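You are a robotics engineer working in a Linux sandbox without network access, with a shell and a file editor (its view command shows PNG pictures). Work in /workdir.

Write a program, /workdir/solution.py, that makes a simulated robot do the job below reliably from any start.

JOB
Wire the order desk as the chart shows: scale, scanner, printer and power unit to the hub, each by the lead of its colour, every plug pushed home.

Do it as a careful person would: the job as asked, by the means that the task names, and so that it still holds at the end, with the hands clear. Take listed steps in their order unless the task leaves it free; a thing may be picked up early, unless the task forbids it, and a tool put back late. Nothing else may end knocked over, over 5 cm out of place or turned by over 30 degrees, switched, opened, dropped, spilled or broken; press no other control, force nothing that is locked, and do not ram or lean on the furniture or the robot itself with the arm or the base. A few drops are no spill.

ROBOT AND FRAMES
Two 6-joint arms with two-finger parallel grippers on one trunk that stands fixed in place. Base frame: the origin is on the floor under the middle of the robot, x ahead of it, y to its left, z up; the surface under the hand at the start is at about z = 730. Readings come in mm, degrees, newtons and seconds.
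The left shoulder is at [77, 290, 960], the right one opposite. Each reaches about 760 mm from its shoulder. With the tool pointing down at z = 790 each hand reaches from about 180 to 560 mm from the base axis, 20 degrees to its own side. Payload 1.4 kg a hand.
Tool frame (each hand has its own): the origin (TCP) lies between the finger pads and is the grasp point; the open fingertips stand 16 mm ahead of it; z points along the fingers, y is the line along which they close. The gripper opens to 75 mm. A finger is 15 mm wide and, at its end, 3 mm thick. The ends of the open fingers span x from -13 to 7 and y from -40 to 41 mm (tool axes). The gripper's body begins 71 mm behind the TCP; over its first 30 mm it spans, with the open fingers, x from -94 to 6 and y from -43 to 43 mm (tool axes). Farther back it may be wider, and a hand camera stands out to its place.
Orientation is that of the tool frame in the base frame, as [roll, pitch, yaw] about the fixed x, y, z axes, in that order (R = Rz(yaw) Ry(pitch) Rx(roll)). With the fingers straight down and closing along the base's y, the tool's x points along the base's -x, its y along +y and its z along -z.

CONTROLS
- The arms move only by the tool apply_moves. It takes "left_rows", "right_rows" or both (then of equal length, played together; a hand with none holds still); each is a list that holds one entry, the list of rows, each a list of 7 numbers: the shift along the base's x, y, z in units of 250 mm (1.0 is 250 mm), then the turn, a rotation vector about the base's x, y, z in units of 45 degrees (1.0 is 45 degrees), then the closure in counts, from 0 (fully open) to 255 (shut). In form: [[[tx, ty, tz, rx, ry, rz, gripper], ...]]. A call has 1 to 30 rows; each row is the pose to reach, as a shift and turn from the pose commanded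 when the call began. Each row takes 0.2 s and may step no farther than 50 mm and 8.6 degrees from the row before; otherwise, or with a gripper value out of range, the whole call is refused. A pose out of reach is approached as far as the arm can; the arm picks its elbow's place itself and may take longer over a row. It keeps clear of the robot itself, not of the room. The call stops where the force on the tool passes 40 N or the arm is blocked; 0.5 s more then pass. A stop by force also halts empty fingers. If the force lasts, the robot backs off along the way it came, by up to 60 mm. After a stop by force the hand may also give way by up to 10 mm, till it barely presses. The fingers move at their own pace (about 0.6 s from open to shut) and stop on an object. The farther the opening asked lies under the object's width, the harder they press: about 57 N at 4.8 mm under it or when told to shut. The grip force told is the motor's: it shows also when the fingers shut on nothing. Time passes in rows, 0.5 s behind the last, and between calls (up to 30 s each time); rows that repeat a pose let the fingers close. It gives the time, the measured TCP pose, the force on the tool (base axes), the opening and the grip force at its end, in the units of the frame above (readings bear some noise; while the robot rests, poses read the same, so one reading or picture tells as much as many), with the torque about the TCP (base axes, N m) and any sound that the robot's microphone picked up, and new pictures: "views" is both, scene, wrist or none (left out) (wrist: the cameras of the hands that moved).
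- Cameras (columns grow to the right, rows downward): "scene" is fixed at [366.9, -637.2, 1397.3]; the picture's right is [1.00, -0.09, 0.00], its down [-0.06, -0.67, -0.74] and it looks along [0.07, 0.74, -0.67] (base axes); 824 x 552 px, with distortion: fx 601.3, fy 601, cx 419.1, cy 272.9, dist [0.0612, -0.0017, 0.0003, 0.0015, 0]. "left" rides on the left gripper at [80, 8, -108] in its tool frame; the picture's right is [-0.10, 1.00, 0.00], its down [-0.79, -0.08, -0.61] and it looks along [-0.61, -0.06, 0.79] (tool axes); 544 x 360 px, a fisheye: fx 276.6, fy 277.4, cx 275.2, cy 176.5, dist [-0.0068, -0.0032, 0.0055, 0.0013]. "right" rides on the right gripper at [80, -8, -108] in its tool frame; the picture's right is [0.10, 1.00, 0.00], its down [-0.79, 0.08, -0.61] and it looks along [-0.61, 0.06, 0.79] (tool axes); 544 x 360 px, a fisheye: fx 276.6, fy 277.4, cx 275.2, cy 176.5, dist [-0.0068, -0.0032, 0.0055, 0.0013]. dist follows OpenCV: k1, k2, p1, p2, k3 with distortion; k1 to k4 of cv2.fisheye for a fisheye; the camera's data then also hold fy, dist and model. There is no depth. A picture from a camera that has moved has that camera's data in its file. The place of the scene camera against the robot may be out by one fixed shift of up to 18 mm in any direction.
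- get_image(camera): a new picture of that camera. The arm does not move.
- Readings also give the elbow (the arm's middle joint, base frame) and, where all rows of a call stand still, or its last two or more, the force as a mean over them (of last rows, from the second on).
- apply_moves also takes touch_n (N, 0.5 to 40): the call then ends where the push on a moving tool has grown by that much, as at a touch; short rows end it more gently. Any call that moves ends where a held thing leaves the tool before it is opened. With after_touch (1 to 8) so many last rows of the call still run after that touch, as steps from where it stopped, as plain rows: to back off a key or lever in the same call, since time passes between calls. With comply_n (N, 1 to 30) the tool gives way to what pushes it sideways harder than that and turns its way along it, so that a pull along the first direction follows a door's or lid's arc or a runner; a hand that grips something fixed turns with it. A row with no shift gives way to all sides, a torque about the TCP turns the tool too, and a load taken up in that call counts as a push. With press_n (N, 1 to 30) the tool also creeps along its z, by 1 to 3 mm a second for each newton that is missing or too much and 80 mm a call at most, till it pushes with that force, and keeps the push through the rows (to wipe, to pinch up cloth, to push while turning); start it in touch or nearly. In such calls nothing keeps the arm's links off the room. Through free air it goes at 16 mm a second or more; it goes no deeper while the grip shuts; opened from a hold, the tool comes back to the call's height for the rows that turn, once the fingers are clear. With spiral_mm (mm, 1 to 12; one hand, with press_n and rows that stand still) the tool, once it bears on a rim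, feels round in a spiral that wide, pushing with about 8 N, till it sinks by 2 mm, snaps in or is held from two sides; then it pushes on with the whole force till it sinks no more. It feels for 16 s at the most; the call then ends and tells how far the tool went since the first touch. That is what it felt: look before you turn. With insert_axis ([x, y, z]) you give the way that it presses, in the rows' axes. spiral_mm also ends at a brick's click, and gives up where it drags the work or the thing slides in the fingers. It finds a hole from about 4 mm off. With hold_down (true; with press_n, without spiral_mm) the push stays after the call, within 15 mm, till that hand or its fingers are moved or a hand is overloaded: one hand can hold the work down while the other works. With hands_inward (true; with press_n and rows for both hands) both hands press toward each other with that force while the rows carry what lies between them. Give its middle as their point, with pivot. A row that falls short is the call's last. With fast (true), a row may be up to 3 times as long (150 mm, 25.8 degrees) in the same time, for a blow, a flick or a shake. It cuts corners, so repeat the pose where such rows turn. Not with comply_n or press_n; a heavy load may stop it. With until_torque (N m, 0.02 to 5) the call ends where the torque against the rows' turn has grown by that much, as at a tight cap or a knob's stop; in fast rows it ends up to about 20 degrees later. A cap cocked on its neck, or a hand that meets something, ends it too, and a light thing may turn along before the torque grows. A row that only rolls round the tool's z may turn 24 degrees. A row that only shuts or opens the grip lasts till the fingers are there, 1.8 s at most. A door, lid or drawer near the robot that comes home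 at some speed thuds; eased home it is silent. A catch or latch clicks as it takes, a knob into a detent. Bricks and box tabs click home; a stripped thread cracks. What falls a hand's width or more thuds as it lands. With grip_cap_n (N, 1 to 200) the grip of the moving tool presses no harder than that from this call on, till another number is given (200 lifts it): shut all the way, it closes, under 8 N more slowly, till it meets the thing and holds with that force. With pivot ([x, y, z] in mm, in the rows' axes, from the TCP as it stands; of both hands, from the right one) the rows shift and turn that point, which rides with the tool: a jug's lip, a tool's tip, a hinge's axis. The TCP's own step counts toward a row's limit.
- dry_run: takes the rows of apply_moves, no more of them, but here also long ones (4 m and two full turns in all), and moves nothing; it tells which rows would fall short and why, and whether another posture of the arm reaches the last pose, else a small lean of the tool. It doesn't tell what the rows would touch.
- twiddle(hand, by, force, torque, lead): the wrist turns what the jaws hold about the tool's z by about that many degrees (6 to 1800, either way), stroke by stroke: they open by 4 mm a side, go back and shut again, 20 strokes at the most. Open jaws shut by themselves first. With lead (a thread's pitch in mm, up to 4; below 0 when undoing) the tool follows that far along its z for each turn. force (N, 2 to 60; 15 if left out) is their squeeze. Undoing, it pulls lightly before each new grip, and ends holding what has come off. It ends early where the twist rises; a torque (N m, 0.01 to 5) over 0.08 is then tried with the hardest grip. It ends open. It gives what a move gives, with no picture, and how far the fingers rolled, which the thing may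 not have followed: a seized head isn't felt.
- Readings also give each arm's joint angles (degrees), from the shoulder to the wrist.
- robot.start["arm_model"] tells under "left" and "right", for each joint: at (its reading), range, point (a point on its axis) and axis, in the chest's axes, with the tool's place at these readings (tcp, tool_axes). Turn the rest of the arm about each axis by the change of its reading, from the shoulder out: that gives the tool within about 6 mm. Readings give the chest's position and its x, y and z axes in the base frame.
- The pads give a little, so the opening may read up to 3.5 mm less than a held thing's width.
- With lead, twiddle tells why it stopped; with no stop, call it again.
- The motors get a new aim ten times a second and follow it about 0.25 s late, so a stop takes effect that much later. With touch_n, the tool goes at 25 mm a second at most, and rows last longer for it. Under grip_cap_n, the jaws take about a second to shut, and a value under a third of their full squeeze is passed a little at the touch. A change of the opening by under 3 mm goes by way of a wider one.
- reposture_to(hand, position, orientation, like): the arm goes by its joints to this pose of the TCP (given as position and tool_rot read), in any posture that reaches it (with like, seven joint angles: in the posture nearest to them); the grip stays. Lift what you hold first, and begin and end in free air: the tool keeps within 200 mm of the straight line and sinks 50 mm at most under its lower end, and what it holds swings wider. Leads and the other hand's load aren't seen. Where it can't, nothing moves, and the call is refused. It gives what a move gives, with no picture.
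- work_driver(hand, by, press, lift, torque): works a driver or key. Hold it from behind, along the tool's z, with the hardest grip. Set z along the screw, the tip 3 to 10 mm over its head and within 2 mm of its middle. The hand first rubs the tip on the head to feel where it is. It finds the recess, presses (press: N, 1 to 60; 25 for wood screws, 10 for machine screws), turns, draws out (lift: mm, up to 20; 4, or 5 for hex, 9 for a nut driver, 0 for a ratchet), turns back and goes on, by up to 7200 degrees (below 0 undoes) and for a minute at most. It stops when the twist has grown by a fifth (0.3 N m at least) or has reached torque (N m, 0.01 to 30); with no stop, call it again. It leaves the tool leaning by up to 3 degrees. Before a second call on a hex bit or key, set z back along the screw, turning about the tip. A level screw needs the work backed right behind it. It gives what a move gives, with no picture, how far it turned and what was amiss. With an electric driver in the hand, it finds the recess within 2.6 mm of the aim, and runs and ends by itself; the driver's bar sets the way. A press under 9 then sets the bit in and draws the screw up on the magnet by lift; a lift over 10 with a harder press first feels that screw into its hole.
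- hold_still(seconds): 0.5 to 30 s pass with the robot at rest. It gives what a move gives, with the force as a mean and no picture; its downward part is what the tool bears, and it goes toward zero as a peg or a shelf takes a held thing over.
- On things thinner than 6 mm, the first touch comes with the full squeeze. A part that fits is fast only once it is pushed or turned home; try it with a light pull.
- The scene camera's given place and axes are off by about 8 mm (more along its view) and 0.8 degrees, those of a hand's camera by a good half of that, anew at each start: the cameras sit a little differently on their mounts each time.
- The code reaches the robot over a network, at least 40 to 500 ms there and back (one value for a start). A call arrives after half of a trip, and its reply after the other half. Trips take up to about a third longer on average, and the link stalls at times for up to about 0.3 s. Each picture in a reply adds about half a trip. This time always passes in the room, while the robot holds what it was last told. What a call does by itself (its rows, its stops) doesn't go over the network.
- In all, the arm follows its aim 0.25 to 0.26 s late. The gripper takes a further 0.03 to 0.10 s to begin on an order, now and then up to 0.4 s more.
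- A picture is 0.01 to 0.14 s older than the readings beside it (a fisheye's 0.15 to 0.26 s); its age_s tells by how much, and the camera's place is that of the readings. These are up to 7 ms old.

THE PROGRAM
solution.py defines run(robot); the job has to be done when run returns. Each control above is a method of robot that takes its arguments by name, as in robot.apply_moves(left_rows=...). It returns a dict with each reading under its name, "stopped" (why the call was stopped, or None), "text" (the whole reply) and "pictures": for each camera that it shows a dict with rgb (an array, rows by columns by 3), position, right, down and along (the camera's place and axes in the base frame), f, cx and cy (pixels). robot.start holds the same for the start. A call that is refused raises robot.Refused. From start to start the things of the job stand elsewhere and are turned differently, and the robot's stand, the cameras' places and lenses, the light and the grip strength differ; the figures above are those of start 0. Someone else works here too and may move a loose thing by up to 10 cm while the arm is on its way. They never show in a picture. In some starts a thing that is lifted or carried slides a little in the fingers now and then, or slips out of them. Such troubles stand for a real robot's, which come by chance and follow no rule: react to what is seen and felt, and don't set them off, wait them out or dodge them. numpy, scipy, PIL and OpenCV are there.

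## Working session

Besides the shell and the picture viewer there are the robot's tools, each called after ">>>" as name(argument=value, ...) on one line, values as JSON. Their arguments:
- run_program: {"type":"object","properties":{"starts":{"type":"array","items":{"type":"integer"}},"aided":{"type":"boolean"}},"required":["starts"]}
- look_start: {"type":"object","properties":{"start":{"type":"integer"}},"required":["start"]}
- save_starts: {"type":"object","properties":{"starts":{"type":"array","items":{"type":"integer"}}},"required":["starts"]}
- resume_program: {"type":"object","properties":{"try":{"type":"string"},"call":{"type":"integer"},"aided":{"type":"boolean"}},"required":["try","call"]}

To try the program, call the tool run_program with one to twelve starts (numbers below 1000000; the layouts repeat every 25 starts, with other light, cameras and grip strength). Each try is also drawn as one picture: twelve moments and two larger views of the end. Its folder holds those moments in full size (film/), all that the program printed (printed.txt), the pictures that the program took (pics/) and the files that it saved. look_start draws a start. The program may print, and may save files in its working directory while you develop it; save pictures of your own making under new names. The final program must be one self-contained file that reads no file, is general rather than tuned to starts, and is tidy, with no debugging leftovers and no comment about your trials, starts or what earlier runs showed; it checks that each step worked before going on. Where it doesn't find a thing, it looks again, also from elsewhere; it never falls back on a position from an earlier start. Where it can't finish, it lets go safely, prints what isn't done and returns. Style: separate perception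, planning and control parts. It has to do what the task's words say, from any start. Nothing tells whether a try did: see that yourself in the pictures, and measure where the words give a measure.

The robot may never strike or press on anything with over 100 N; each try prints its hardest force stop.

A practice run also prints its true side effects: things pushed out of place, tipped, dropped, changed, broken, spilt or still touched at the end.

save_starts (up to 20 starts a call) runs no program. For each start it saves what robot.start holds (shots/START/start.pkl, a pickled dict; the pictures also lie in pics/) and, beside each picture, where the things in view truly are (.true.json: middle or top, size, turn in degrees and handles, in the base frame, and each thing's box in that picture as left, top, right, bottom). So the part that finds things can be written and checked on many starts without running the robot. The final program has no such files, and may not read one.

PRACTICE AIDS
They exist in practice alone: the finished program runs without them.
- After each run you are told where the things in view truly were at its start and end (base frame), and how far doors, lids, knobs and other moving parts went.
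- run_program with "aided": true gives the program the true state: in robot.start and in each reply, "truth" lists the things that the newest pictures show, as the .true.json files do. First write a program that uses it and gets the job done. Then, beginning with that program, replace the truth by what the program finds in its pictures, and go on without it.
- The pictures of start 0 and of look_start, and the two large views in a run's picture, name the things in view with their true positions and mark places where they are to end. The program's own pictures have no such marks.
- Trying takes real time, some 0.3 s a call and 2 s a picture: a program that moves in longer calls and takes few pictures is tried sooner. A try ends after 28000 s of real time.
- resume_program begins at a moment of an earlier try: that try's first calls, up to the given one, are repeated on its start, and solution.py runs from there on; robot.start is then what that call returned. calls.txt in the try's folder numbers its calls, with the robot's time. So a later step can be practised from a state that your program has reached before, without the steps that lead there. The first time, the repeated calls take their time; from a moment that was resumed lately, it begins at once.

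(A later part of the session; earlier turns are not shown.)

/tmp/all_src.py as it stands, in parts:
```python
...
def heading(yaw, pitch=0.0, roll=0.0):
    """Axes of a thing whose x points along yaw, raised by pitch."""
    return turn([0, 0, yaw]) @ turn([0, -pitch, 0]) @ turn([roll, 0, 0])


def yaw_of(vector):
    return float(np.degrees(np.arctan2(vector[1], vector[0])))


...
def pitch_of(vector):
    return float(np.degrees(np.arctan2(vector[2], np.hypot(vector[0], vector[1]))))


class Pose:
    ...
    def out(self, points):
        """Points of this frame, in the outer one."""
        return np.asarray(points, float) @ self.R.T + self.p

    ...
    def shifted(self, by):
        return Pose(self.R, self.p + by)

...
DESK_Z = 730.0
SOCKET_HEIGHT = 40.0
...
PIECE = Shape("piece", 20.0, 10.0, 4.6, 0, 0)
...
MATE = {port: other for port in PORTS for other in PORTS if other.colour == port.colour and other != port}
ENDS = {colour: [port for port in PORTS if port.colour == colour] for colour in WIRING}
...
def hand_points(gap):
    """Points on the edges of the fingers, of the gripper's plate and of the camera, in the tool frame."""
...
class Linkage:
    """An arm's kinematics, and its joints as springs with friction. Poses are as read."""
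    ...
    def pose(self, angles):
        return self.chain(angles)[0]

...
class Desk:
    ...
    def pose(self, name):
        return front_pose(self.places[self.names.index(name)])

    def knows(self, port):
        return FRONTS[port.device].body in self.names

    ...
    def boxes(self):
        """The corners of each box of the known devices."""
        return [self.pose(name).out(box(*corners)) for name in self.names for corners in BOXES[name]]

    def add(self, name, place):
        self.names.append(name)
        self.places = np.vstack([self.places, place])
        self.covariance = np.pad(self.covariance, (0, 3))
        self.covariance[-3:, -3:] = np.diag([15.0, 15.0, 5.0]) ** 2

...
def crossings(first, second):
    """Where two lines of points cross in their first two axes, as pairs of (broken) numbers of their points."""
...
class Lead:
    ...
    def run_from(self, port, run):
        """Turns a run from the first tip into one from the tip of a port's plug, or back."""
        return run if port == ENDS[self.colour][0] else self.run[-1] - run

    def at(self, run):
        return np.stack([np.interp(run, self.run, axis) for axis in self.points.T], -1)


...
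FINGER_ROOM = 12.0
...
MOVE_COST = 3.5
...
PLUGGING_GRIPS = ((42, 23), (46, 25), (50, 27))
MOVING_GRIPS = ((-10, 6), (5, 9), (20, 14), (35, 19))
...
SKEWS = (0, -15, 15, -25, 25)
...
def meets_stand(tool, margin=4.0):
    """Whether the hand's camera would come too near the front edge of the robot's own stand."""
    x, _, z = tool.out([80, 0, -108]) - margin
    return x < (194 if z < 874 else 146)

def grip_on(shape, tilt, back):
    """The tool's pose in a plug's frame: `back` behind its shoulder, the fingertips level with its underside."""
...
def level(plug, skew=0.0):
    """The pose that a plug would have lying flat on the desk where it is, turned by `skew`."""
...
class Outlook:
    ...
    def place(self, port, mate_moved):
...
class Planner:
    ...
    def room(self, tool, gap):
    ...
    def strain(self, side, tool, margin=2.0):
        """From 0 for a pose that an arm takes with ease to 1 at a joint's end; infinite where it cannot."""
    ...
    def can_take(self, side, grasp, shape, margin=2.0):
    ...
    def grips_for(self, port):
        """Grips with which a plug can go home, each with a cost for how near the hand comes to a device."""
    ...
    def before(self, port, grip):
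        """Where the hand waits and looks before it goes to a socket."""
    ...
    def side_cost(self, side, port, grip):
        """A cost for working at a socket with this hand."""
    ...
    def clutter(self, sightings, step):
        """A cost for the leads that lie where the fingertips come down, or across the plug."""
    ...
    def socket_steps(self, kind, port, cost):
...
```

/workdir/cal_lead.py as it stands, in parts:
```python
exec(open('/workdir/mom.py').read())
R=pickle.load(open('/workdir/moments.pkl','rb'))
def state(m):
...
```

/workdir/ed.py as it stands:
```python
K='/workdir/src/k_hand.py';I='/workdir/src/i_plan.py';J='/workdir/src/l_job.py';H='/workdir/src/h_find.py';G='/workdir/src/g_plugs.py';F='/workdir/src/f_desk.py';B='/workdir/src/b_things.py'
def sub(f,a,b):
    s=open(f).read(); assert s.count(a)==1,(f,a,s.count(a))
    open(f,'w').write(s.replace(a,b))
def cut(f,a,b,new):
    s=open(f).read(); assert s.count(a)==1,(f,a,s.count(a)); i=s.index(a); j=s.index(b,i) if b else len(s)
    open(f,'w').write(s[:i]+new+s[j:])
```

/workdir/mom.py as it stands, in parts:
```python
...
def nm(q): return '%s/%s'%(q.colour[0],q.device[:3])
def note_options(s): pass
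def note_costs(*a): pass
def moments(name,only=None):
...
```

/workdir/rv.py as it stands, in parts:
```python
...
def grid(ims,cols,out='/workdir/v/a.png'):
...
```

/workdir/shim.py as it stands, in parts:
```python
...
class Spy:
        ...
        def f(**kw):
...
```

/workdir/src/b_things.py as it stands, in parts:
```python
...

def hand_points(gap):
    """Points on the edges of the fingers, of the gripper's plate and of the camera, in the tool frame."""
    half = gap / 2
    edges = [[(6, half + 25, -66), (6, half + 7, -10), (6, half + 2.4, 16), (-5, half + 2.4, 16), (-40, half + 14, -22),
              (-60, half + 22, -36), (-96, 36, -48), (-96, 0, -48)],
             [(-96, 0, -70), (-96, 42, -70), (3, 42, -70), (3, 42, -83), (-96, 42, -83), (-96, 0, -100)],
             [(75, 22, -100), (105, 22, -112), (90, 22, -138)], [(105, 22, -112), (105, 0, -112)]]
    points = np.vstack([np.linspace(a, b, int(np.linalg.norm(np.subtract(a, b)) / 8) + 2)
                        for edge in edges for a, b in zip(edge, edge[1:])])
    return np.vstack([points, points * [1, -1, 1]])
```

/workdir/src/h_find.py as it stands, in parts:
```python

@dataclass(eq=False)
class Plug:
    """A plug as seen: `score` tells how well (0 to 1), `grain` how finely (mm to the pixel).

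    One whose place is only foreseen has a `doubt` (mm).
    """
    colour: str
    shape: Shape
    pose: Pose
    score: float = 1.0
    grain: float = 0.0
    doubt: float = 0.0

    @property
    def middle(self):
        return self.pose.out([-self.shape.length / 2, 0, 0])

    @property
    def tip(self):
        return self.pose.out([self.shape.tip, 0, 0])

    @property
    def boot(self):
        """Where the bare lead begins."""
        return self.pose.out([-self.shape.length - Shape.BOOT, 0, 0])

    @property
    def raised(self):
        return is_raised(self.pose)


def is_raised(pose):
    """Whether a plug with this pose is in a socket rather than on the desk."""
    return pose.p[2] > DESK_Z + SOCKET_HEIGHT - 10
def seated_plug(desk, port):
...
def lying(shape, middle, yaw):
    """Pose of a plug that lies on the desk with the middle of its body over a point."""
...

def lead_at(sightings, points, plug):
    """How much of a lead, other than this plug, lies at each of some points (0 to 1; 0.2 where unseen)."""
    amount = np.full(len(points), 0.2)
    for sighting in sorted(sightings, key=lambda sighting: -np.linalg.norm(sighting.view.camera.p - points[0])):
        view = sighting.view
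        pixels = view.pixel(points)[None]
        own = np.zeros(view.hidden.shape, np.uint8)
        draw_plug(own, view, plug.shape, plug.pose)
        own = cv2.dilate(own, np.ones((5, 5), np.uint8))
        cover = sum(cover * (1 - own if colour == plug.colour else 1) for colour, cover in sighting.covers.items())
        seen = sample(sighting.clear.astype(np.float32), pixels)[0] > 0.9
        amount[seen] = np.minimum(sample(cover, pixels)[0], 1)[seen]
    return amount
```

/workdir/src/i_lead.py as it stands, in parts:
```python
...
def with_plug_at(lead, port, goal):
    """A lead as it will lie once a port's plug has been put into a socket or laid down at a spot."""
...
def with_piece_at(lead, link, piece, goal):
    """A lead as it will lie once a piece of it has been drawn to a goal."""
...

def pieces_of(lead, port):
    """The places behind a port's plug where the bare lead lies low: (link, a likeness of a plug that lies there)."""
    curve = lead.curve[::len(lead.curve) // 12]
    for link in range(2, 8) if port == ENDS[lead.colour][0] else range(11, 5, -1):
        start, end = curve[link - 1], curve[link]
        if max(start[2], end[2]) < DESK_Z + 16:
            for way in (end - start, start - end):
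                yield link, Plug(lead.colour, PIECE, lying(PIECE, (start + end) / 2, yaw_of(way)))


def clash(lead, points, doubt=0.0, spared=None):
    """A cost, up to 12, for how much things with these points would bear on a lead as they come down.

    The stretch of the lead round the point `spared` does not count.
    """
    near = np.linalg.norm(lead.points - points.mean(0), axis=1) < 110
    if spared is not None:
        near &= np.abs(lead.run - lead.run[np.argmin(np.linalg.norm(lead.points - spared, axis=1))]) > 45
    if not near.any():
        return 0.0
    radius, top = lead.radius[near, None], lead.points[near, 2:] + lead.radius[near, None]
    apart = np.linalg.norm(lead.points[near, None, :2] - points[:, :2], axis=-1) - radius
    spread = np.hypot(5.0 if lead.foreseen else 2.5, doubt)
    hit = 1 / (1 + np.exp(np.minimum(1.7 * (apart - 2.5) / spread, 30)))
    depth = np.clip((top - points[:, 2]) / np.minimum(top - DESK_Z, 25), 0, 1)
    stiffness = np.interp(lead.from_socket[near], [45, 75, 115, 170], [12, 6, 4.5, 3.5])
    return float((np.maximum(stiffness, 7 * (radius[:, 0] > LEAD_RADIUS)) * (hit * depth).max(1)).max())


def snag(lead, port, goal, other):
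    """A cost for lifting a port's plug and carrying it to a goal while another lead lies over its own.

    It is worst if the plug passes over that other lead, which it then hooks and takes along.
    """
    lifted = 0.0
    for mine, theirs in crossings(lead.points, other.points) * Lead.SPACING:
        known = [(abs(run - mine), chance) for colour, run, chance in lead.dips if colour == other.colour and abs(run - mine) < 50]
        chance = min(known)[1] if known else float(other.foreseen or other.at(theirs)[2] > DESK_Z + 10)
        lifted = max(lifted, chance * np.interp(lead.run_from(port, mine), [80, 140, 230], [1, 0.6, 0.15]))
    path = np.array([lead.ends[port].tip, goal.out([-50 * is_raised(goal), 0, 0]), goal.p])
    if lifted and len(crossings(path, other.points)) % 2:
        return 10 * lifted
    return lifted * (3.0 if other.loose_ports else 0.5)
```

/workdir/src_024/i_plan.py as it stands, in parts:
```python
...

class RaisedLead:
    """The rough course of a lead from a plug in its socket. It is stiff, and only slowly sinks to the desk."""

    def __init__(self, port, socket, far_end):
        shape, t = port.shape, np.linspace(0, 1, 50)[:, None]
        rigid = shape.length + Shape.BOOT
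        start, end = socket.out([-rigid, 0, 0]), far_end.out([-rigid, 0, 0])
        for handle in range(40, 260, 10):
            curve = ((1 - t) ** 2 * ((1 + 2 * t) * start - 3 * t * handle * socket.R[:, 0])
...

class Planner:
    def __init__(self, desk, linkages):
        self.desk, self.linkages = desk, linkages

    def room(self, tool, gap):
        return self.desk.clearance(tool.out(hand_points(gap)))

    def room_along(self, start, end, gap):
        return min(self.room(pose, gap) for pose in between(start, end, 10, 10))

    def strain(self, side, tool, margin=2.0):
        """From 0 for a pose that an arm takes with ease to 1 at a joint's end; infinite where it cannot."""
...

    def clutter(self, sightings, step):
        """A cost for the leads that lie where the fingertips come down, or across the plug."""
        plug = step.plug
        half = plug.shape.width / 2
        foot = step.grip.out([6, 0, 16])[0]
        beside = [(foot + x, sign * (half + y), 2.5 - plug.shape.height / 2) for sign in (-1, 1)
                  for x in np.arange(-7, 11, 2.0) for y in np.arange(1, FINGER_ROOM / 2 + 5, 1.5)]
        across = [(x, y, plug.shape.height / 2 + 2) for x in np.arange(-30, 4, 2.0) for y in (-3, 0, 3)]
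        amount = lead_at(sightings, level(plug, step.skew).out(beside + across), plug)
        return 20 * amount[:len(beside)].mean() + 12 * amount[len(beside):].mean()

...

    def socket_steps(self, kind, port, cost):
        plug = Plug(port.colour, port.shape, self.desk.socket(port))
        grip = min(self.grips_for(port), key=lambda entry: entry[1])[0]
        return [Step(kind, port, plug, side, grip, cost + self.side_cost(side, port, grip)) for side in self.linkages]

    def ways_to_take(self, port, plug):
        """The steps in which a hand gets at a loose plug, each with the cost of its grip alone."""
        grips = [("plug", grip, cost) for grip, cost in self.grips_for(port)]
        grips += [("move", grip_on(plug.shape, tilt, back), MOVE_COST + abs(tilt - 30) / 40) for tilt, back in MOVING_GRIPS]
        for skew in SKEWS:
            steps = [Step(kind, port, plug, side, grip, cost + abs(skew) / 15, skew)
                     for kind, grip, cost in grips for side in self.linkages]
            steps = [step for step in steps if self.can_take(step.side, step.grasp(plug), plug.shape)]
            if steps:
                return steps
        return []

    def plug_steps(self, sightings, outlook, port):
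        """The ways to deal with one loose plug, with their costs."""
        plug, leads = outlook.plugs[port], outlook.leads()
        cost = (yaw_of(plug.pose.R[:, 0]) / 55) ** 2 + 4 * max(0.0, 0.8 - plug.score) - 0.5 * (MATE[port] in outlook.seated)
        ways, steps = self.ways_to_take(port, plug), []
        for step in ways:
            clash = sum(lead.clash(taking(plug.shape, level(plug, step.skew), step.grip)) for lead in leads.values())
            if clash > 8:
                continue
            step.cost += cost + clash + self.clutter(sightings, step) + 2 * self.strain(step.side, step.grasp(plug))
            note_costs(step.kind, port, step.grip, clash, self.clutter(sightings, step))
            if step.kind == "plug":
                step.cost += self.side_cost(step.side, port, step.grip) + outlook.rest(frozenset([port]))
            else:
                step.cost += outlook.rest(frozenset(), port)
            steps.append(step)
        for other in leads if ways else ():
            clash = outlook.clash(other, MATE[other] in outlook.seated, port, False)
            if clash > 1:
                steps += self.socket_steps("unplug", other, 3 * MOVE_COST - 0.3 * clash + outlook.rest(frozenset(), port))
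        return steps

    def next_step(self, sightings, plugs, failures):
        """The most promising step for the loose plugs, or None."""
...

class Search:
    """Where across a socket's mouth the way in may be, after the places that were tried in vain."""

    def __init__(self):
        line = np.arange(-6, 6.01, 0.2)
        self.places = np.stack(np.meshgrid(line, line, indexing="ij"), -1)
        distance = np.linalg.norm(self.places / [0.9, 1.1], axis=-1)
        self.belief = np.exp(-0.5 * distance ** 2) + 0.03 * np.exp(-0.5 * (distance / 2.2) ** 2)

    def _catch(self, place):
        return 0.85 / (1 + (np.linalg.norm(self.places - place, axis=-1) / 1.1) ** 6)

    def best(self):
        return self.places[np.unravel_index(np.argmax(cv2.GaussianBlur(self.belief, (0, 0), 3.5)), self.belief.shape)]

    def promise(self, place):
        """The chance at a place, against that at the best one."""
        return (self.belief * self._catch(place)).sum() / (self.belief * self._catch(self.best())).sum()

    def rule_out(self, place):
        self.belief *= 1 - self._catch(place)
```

```bash
cd /workdir && cat > /tmp/e1.py <<'EOF'
from ed import *
# --- head of i_plan: drop the old lead models
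cut(I,'class RaisedLead:','class Planner:','''@dataclass(eq=False)
class Step:
    """One hand takes a plug and plugs it in ("plug"), lays it down at a spot ("move"), pulls it out of its socket
    to lay it down ("unplug") or pushes it home again ("press"); or it draws a link of the bare lead to a spot ("draw")."""
    kind: str
    port: Port
    plug: Plug
    side: str
    grip: Pose
    cost: float
    skew: float = 0.0
    spot: Pose = None
    link: int = None

    def grasp(self, plug):
        return level(plug, self.skew) @ self.grip


def taking(plug, grip, skew=0.0):
    """The low points of a lying plug and of the hand that comes down round it and shuts."""
    shape = plug.shape
    axis = [(x, 0, 1.5 - shape.height / 2) for x in np.arange(-shape.length, 1, 4)]
    fingers = [grip.out(hand_points(gap)) for gap in (shape.width, shape.width + FINGER_ROOM)]
    points = level(plug, skew).out(np.vstack([axis, *fingers]))
    return points[points[:, 2] < DESK_Z + SOCKET_HEIGHT + 10]


def askew(plug):
    """A cost for a plug that does not point toward the devices."""
    return (yaw_of(plug.pose.R[:, 0]) / 55) ** 2


''')
sub(I,'''class Planner:
    def __init__(self, desk, linkages):''','''class Planner:
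    """Finds out where the hands can go, and by which ways."""

    def __init__(self, desk, linkages):''')
cut(I,'    def clutter(self','class Search:','''    def socket_steps(self, kind, port, cost):
        grip = min(self.grips_for(port), key=lambda entry: entry[1])[0]
        return [Step(kind, port, seated_plug(self.desk, port), side, grip, cost + self.side_cost(side, port, grip))
                for side in self.linkages]

    def ways_to_take(self, port, plug, grips, skews=SKEWS):
        """The steps in which a hand gets at a lying thing with one of some grips, given as (kind, grip, cost)."""
        for skew in skews:
            steps = [Step(kind, port, plug, side, grip, cost + abs(skew) / 15, skew)
                     for kind, grip, cost in grips for side in self.linkages]
            steps = [step for step in steps if self.can_take(step.side, step.grasp(plug), plug.shape)]
            for step in steps:
                grasp = step.grasp(plug)
                squeeze = 1.5 * plug.doubt + 2 - self.room(grasp, plug.shape.width + FINGER_ROOM)
                step.cost += 2 * self.strain(step.side, grasp) + max(0.0, squeeze) / 5
            if steps:
                return steps
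        return []


def moving_grips(kind, shape):
    return [(kind, grip_on(shape, tilt, back), MOVE_COST + abs(tilt - 30) / 40) for tilt, back in MOVING_GRIPS]


def with_lead(leads, lead):
    return tuple(lead if other.colour == lead.colour else other for other in leads)


class Outlook:
    """Chooses the next step by looking ahead over all orders of plugging in, for one in which no lead hinders another.

    A state of the desk is a tuple of leads. `history` lists the steps that were tried before.
    """

    HOPELESS = 12.0
    TROUBLED = 4.0

    def __init__(self, planner, history):
        self.planner, self.desk, self.history = planner, planner.desk, history
        self.closed = {}
        for name in ("plugged", "ways", "clash", "snag", "troubles", "hindrance", "rest"):
            setattr(self, name, lru_cache(None)(getattr(self, name)))

    def work(self, leads):
        return [(lead, port) for lead in leads for port in lead.loose_ports if self.desk.knows(port)]

    def plugged(self, lead, port):
        after = with_plug_at(lead, port, self.desk.socket(port))
        return after if after.loose_ports else self.closed.setdefault(lead.colour, after)

    def staleness(self, step):
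        """A cost for doing again what was done before, above all with the same hand and at the same place."""
        return sum(1.5 * (step.kind != "plug") + 0.7 * (old.side == step.side)
                   + 1.5 * (np.linalg.norm(old.plug.middle - step.plug.middle) < 20)
                   for old in self.history if (old.kind, old.port) == (step.kind, step.port))

    def ways(self, lead, port):
        """The steps in which a hand gets at a port's loose plug, with their costs apart from any lead in the way."""
        plug = lead.ends[port]
        grips = [("plug", grip, cost) for grip, cost in self.planner.grips_for(port)] + moving_grips("move", plug.shape)
        steps = self.planner.ways_to_take(port, plug, grips)
        for step in steps:
            step.cost += askew(plug) + 4 * max(0.0, 0.8 - plug.score) + self.staleness(step)
            step.cost += self.planner.side_cost(step.side, port, step.grip) if step.kind == "plug" else 0.0
        return steps

    def clash(self, plug, grip, skew, other):
        if other.colour == plug.colour:
            return clash(other, taking(plug, grip, skew), spared=plug.middle)
        return clash(other, taking(plug, grip, skew), plug.doubt)

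    def snag(self, lead, port, other):
        return 0.0 if other is lead else snag(lead, port, self.desk.socket(port), other)

    def troubles(self, lead, port, other):
        """For each of the ways to take a plug, a cost for another lead being in the way, or its own."""
        clashes = [self.clash(step.plug, step.grip, step.skew, other) for step in self.ways(lead, port)]
        return np.array(clashes) + self.snag(lead, port, other)

    def costs(self, leads, lead, port):
        """The cost of getting a plug home by each of the ways; after a move it has yet to be taken again."""
        costs = [step.cost + 2.5 * (step.kind == "move") for step in self.ways(lead, port)]
        return costs + sum(self.troubles(lead, port, other) for other in leads)

    def rest(self, leads):
        """The least cost of all that is left to do, and the ports that are troublesome in that order."""
        plans = []
        for lead, port in self.work(leads):
            cost = self.costs(leads, lead, port).min(initial=self.HOPELESS)
            later, troubled = self.rest(with_lead(leads, self.plugged(lead, port)))
            plans.append((cost + later, troubled + [port] * int(cost > self.TROUBLED)))
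        return min(plans, key=lambda plan: plan[0], default=(0.0, []))

    def hindrance(self, lead, port, other):
        """A quick guess at `troubles`, by the usual grip alone."""
        return self.clash(lead.ends[port], grip_on(port.shape, *PLUGGING_GRIPS[0]), 0, other) + self.snag(lead, port, other)

    def glance(self, leads, changed):
        """A quick guess at how well a lead that was moved will lie among the others."""
        leads = with_lead(leads, changed)
        raised = [self.plugged(lead, port) for lead, port in self.work(leads) if lead is not changed]
        cost = sum(self.hindrance(lead, port, changed) for lead, port in self.work(leads) if lead is not changed)
        for _, port in self.work([changed]):
            plug = changed.ends[port]
            grasp = level(plug) @ grip_on(port.shape, *PLUGGING_GRIPS[0])
            cost += (askew(plug) + 4 * meets_stand(grasp, 12) + 3 * max(0.0, 0.8 - plug.score)
                     + np.clip(20 - self.planner.room(grasp, port.shape.width + FINGER_ROOM), 0, 30) / 4
                     + sum(self.hindrance(changed, port, other) for other in leads)
                     + 0.3 * sum(self.hindrance(changed, port, other) for other in raised))
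        return cost

    def judged(self, leads, options, count=3):
        """The few that look best of some (step with a spot, its lead afterward), with all that they leave to do."""
        options = sorted((option for option in options if not is_taut(option[1])),
                         key=lambda option: option[0].cost + self.glance(leads, option[1]))
        reached = (option for option in options
                   if self.planner.can_take(option[0].side, option[0].spot @ option[0].grip, option[0].plug.shape))
        return [(step, self.rest(with_lead(leads, after))[0]) for step, after in itertools.islice(reached, count)]

    def layings(self, leads, lead, step):
        """Good spots for a plug that a step takes, in front of its port and in line with it."""
        socket, options = self.desk.socket(step.port), []
        for back, aside in itertools.product((50, 70, 90, 110, 130), range(-80, 81, 20)):
            spot = lying(step.port.shape, socket.out([-back, aside, 0]), yaw_of(socket.R[:, 0]))
            laid = replace(step.plug, pose=spot)
            cost = abs(aside) / 100 + abs(back - 80) / 100 + sum(
                snag(lead, step.port, spot, other) + clash(other, taking(laid, step.grip), 3.0) for other in leads if other is not lead)
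            options.append((replace(step, spot=spot, cost=step.cost + cost), with_plug_at(lead, step.port, spot)))
        return self.judged(leads, options)

    def cheapest(self, leads, steps):
        """Of some steps that take a lying thing, a list of the best one, with the cost of the leads in its way."""
        steps = [(step, sum(self.clash(step.plug, step.grip, step.skew, other) for other in leads)) for step in steps]
        steps = [replace(step, cost=step.cost + cost) for step, cost in steps if cost < 8]
        return sorted(steps, key=lambda step: step.cost)[:1]

    def drawings(self, leads, lead, port):
        """Good ways to shift a lead, and the port's plug with it, by a piece of it."""
        options = []
        for link, pieces in pieces_of(lead, port).items():
            ways = [way for piece in pieces for way in self.planner.ways_to_take(port, piece, moving_grips("draw", PIECE), [0])]
            for step in self.cheapest(leads, ways):
                for yaw, far in itertools.product(range(0, 360, 45), (45, 90)):
                    spot = step.plug.pose.shifted(far * heading(yaw)[:, 0])
                    cost = step.cost + 1.5 + far / 100 + self.staleness(step)
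                    options.append((replace(step, spot=spot, link=link, cost=cost), with_piece_at(lead, link, step.plug, spot)))
        return self.judged(leads, options)

    def remedies(self, leads, lead, port):
        """The steps that put one end of a lead elsewhere, each with the cost of all that it leaves to do."""
        if port in self.desk.seated:
            step = min(self.planner.socket_steps("unplug", port, 2 * MOVE_COST), key=lambda step: step.cost)
            steps = [replace(step, cost=step.cost + self.staleness(step))]
        else:
            steps = self.cheapest(leads, [way for way in self.ways(lead, port) if way.kind == "move"])
        return [option for step in steps for option in self.layings(leads, lead, step)] + self.drawings(leads, lead, port)

    def next_step(self, leads):
        """The most promising step, or None."""
        options = []
        for lead, port in self.work(leads):
            later = self.rest(with_lead(leads, self.plugged(lead, port)))[0] - 0.3 * (MATE[port] in self.desk.seated)
            snags = sum(self.snag(lead, port, other) for other in leads)
            for step in self.cheapest(leads, [way for way in self.ways(lead, port) if way.kind == "plug"]):
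                options.append((step.cost + snags + later, step))
        unaided, troubled = self.rest(leads)
        hindered = [(lead, port) for lead, port in self.work(leads) if port in troubled]
        hindering = [(other, end) for lead, port in hindered for other in leads if self.hindrance(lead, port, other) > 2
                     for end in filter(self.desk.knows, other.ends)]
        for lead, port in dict.fromkeys(hindered + hindering):
            options += [(step.cost + later + 30 * (later > unaided - 1), step) for step, later in self.remedies(leads, lead, port)]
        note_options(unaided, troubled, options)
        return min((option for option in options if np.isfinite(option[0])), key=lambda option: option[0], default=(0, None))[1]


''')
L='/workdir/src/i_lead.py'
cut(L,'def pieces_of(','def clash(','''def pieces_of(lead, port):
    """The links behind a port's plug where the bare lead lies low, each with likenesses of a plug lying there either way."""
    curve, pieces = lead.curve[::len(lead.curve) // 12], {}
    for link in range(2, 8) if port == ENDS[lead.colour][0] else range(11, 5, -1):
        start, end = curve[link - 1], curve[link]
        if max(start[2], end[2]) < DESK_Z + 12:
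            pieces[link] = [Plug(lead.colour, PIECE, lying(PIECE, (start + end) / 2, yaw_of(way))) for way in (end - start, start - end)]
    return pieces


''')
sub(L,'''    path = np.array([lead.ends[port].tip, goal.out([-50 * is_raised(goal), 0, 0]), goal.p])
    if lifted and len(crossings(path, other.points)) % 2:
        return 10 * lifted
    return lifted * (3.0 if other.loose_ports else 0.5)''','''    if not lifted:
        return 0.0
    plug, path = lead.ends[port], [goal.out([-50 * is_raised(goal), 0, 0]), goal.p]
    hooked = any(len(crossings(np.array([start, *path]), other.points)) % 2 for start in (plug.tip, plug.middle))
    return lifted * (10.0 if hooked else 2.5 if other.loose_ports else 0.5)''')
sub(B,'def hand_points(gap):','@lru_cache(64)\ndef hand_points(gap):')
cut(H,'\n\ndef lead_at(',None,'')
EOF
python /tmp/e1.py && tail -c 300 src/h_find.py | cat -A | tail -3; grep -n "hand_points" src/*.py | cut -c1-140
```

```text
            pick = sorted(pick, key=lambda plug: -plug.middle[1])$
        chosen.update({port: plug for port, plug in zip(wanted, pick) if plug is not None})$
    return chosen$
src/b_things.py:134:def hand_points(gap):
src/i_plan.py:86:    fingers = [grip.out(hand_points(gap)) for gap in (shape.width, shape.width + FINGER_ROOM)]
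src/i_plan.py:103:        return self.desk.clearance(tool.out(hand_points(gap)))
src/i_plan.py:137:        points = np.vstack([hand_points(gap), goal.into(goal.p + [carried, 0, -11])])
```

```bash
cd /workdir && cat > /tmp/e2.py <<'EOF'
from ed import *
L='/workdir/src/i_lead.py'
sub(L,'def clash(','''def is_taut(lead, point):
    """Whether a lead that is held at a point pulls on a plug that is in its socket."""
    run = lead.run[np.argmin(np.linalg.norm(lead.points - point, axis=1))]
    return any(plug.raised and np.linalg.norm(plug.tip - point) > 0.8 * lead.run_from(port, run) for port, plug in lead.ends.items())


def clash(''')
sub(I,'''        options = sorted((option for option in options if not is_taut(option[1])),
                         key=lambda option: option[0].cost + self.glance(leads, option[1]))
        reached = (option for option in options
                   if self.planner.can_take(option[0].side, option[0].spot @ option[0].grip, option[0].plug.shape))
''','''        options = [(step, after) for step, after in options if not is_taut(after, step.spot.p)]
        options.sort(key=lambda option: option[0].cost + self.glance(leads, option[1]))
        reached = ((step, after) for step, after in options if self.planner.can_take(step.side, step.spot @ step.grip, step.plug.shape))
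''')
sub('/workdir/mom.py','def note_options(s): pass','def note_options(*s): pass')
sub('/workdir/off.py','def note_options(s): pass','def note_options(*s): pass')
EOF
python /tmp/e2.py; cat > pl.py <<'EOF'
"""plan offline on recorded moments: python pl.py 48/12 45/99 ..."""
exec(open('/workdir/cal_lead.py').read())
import sys,time
st=pickle.load(open('/workdir/shots/0/start.pkl','rb'));LK={s:Linkage(st,s) for s in('left','right')}
def tl(g): return 90 + pitch_of(g.R[:, 2]) if g.R[0, 2] > 0 else -90 - pitch_of(g.R[:, 2])
def ds(s): return '%s:%s:%s%.0f%s%s'%(s.kind,nm(s.port),s.side[0],tl(s.grip),' L%d'%s.link if s.link else '',' ->%s'%s.spot.p[:2].round(0) if s.spot is not None else '')
LOUD=True
def note_options(unaided,troubled,options):
    global LAST
    best={}
    for c,s in sorted(options,key=lambda o:o[0]): best.setdefault((s.kind,s.port),(c,s))
    LAST=(unaided,troubled,list(best.values()))
    if LOUD: print('  rest %.1f'%unaided,[nm(p) for p in troubled],' | '.join('%s=%.1f(%.1f)'%(ds(s),c,s.cost) for c,s in list(best.values())[:7]))
def after(O,leads,s):
    L=[l for l in leads if l.colour==s.port.colour][0]
    if s.kind=='plug': O.desk.seated.add(s.port);A=with_plug_at(L,s.port,O.desk.socket(s.port))
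    elif s.kind=='draw': A=with_piece_at(L,s.link,s.plug,s.spot)
    else: O.desk.seated.discard(s.port);A=with_plug_at(L,s.port,s.spot)
    for p in A.ends.values(): p.doubt=0
    return with_lead(leads,A)
def play(D,leads,most=16):
    P=Planner(D,LK);hist=[];out=[];T=0
    for k in range(most):
        O=Outlook(P,hist)
        if not O.work(leads): break
        t=time.time();s=O.next_step(leads);T=max(T,time.time()-t)
        if s is None: out.append('STUCK');break
        out.append(('' if s.kind=='plug' else s.kind.upper()+':')+nm(s.port)+('(%.0f)'%s.cost if s.cost>3.5 else ''));hist.append(s);leads=after(O,leads,s)
    return ' '.join(out)+'  [%.1fs]'%T
def moment(a):
    r,n=a.split('/');return [m for run in R for m in run if m['run'].endswith('start'+r) and m['n']==int(n)][-1]
if __name__=='__main__':
    for a in sys.argv[1:]:
        m=moment(a);D,A=state(m);print(a,m['line'][:90])
        t=time.time();Outlook(Planner(D,LK),[]).next_step(tuple(A.values()));print('  %.1f s'%(time.time()-t))
        LOUD=False;print('  PLAY',play(D,tuple(A.values())));LOUD=True
EOF
python - <<'EOF'
import pickle
R=pickle.load(open('/workdir/moments.pkl','rb'))
for r in R:
    if r[0]['run'][-2:] in('45','48','49'): print(r[0]['run'],[m['n'] for m in r])
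EOF
python pl.py 48/12 45/99 45/195 49/199 49/261 48/184
```

```text
024_start45 [13, 41, 70, 99, 136, 166, 195, 221, 244, 270, 295, 323, 336, 349, 356, 362, 368, 374, 380, 386, 392, 398, 404, 410, 416, 422, 428, 434, 440, 446, 452, 458, 464, 470, 476, 482, 488, 494, 500, 506, 512, 518, 524, 530, 536]
024_start48 [12, 42, 66, 93, 128, 156, 184, 200, 222, 244, 266, 288, 309, 344, 366, 396, 418, 440, 475, 498, 521, 530, 538, 547, 569, 577, 600, 609, 617, 626, 634, 662, 685, 707, 736]
024_start49 [12, 39, 76, 106, 132, 163, 199, 212, 232, 261, 281, 295, 299, 313, 329, 345, 361, 374, 389]
48/12 STEP #12 t=15 real=36 plug r/hub left tilt 46  cost 6.6 [411.  80. 735.] yaw 35  cc (0, 0.
  rest 13.5 ['b/hub'] plug:r/sca:l50=13.5(1.8) | plug:b/hub:l42=13.8(0.0) | plug:w/pow:r42=13.8(0.3) | draw:b/hub:l35 L2 ->[ 349. -181.]=14.4(6.0) | plug:b/pri:r42=14.7(0.8) | move:b/hub:l35 ->[369.   9.]=15.3(5.2) | plug:w/hub:r42=15.4(0.3)
  10.2 s
  PLAY r/sca r/hub w/pow w/hub y/hub y/sca b/hub(4) b/pri  [13.4s]
45/99 STEP #99 t=156 real=315 plug y/hub right tilt 42  cost 2.6 [471.  83. 735.] yaw 2  cc (0.0
  rest 14.4 ['b/hub'] draw:b/hub:r20 L5 ->[ 328. -307.]=9.8(6.4) | draw:w/pow:r35 L11 ->[ 436. -187.]=12.2(8.6) | plug:y/hub:r42=14.4(0.0) | plug:b/pri:r42=14.4(0.9) | move:w/pow:r35 ->[ 457. -179.]=16.3(13.1) | move:b/hub:r35 ->[ 418. -100.]=16.3(13.9) | unplug:w/hub:r42 ->[419. -86.]=16.5(8.7)
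  9.5 s
  PLAY DRAW:b/hub(6) y/hub y/sca b/hub b/pri w/pow  [9.4s]
45/195 STEP #195 t=311 real=600 plug b/hub right tilt 42  cost 5.6 [ 459. -246.  736.] yaw -34  c
  rest 12.1 ['b/hub'] draw:b/hub:l35 L2 ->[ 378. -246.]=9.0(8.3) | draw:w/pow:r35 L11 ->[ 442. -182.]=9.2(8.4) | move:w/pow:r35 ->[ 458. -179.]=14.1(13.2) | plug:w/pow:r42=15.9(7.0) | move:b/hub:r35 ->[ 418. -100.]=16.3(14.8) | plug:b/hub:r42=16.7(7.3) | unplug:w/hub:r42 ->[ 497. -207.]=18.2(8.1)
  5.6 s
  PLAY DRAW:b/hub(8) b/hub w/pow  [5.6s]
49/199 STEP #199 t=317 real=612 plug b/hub left tilt 42  cost 3.4 [447. -75. 736.] yaw -12  cc (0
  rest 6.0 ['b/hub'] plug:b/pri:r42=6.0(0.4) | plug:b/hub:l42=7.0(4.9) | draw:b/hub:l35 L5 ->[ 234. -155.]=8.3(6.0) | unplug:w/pow:r42 ->[478.  -2.]=9.0(7.5) | move:b/hub:l20 ->[458.  76.]=9.5(8.6) | unplug:w/hub:r42 ->[478.  30.]=11.1(7.1)
  5.8 s
  PLAY b/pri b/hub(6)  [5.8s]
49/261 STEP #261 t=410 real=783 move b/hub left tilt 20  cost 8.9 [447. -69. 736.] yaw -49 SPOT [
  rest 6.5 ['b/hub'] plug:b/hub:l42=6.2(6.0) | unplug:w/pow:r42 ->[478.  -2.]=8.3(7.5) | draw:b/hub:l35 L3 ->[388. -50.]=8.9(5.6) | move:b/hub:l20 ->[458.  76.]=9.5(9.4) | unplug:w/hub:r42 ->[479.  30.]=12.2(7.1)
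  2.9 s
  PLAY b/hub(6)  [2.9s]
48/184 STEP #184 t=253 real=543 move r/sca right tilt 35  cost 18.8 [344. 215. 736.] yaw 71 SPOT 
  rest 23.3 ['w/hub', 'r/sca'] draw:r/sca:r35 L2 ->[425. 169.]=21.2(8.3) | move:r/sca:r35 ->[429. 173.]=21.4(8.9) | plug:b/hub:l42=23.1(0.3) | unplug:y/sca:l42 ->[422. 267.]=29.4(7.1) | draw:w/hub:r35 L7 ->[417.  14.]=59.4(6.1) | draw:y/sca:l35 L7 ->[383. 142.]=60.9(7.6) | draw:y/hub:l35 L7 ->[383. 142.]=60.9(7.6)
  4.4 s
  PLAY DRAW:r/sca(8) r/sca b/hub DRAW:w/hub(10) w/hub(5)  [4.4s]
```

```bash
cd /workdir && cat > plv.py <<'EOF'
"""draw moments and the plan: python plv.py 45/99 ..."""
import sys
_a=sys.argv[1:];__name__='x'
exec(open('/workdir/pl.py').read())
def top(D,leads,step=None,aft=None,text='',k=0.9,y0=None):
    y0=D.pose('bank').p[1]+390;W,Hh=int(760*k),int(380*k);im=np.full((Hh,W,3),70,np.uint8)
    def px(P): P=np.atleast_2d(P);return np.round(np.stack([(y0-P[:,1])*k,(620-P[:,0])*k],1)).astype(np.int32)
    for b in D.boxes(): cv2.polylines(im,[cv2.convexHull(px(b))],True,(160,160,160),1)
    for L in leads:
        c=BGR[L.colour];cv2.polylines(im,[px(L.points)],False,c,2,cv2.LINE_AA)
        for p in L.ends.values(): cv2.polylines(im,[px([p.pose.p,p.boot])],False,c if p.score else (255,0,255),7 if not p.raised else 4)
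    for L in leads:
        for col,run,ch in L.dips:
            if ch<.5 and not L.foreseen: cv2.circle(im,tuple(px(L.at(run))[0]),5,BGR[L.colour],-1)
    if aft is not None:
        for q in px(aft.points): cv2.circle(im,tuple(q),1,(0,255,0),-1)
    if step is not None: cv2.circle(im,tuple(px(step.plug.middle)[0]),9,(0,255,0),1)
    cv2.putText(im,text,(4,14),0,.45,(0,255,255),1);return im
if _a:
  ims=[];LOUD=False
  for a in _a:
    m=moment(a);D,A=state(m);leads=tuple(A.values());O=Outlook(Planner(D,LK),[]);s=O.next_step(leads)
    B=after(O,leads,s);ims.append(top(D,leads,s,[l for l in B if l.colour==s.port.colour][0],a+' '+ds(s)))
  grid(ims,2)
EOF
python plv.py 48/12 45/99 45/195 49/199 49/261 48/184
```

```text
(no output)
```

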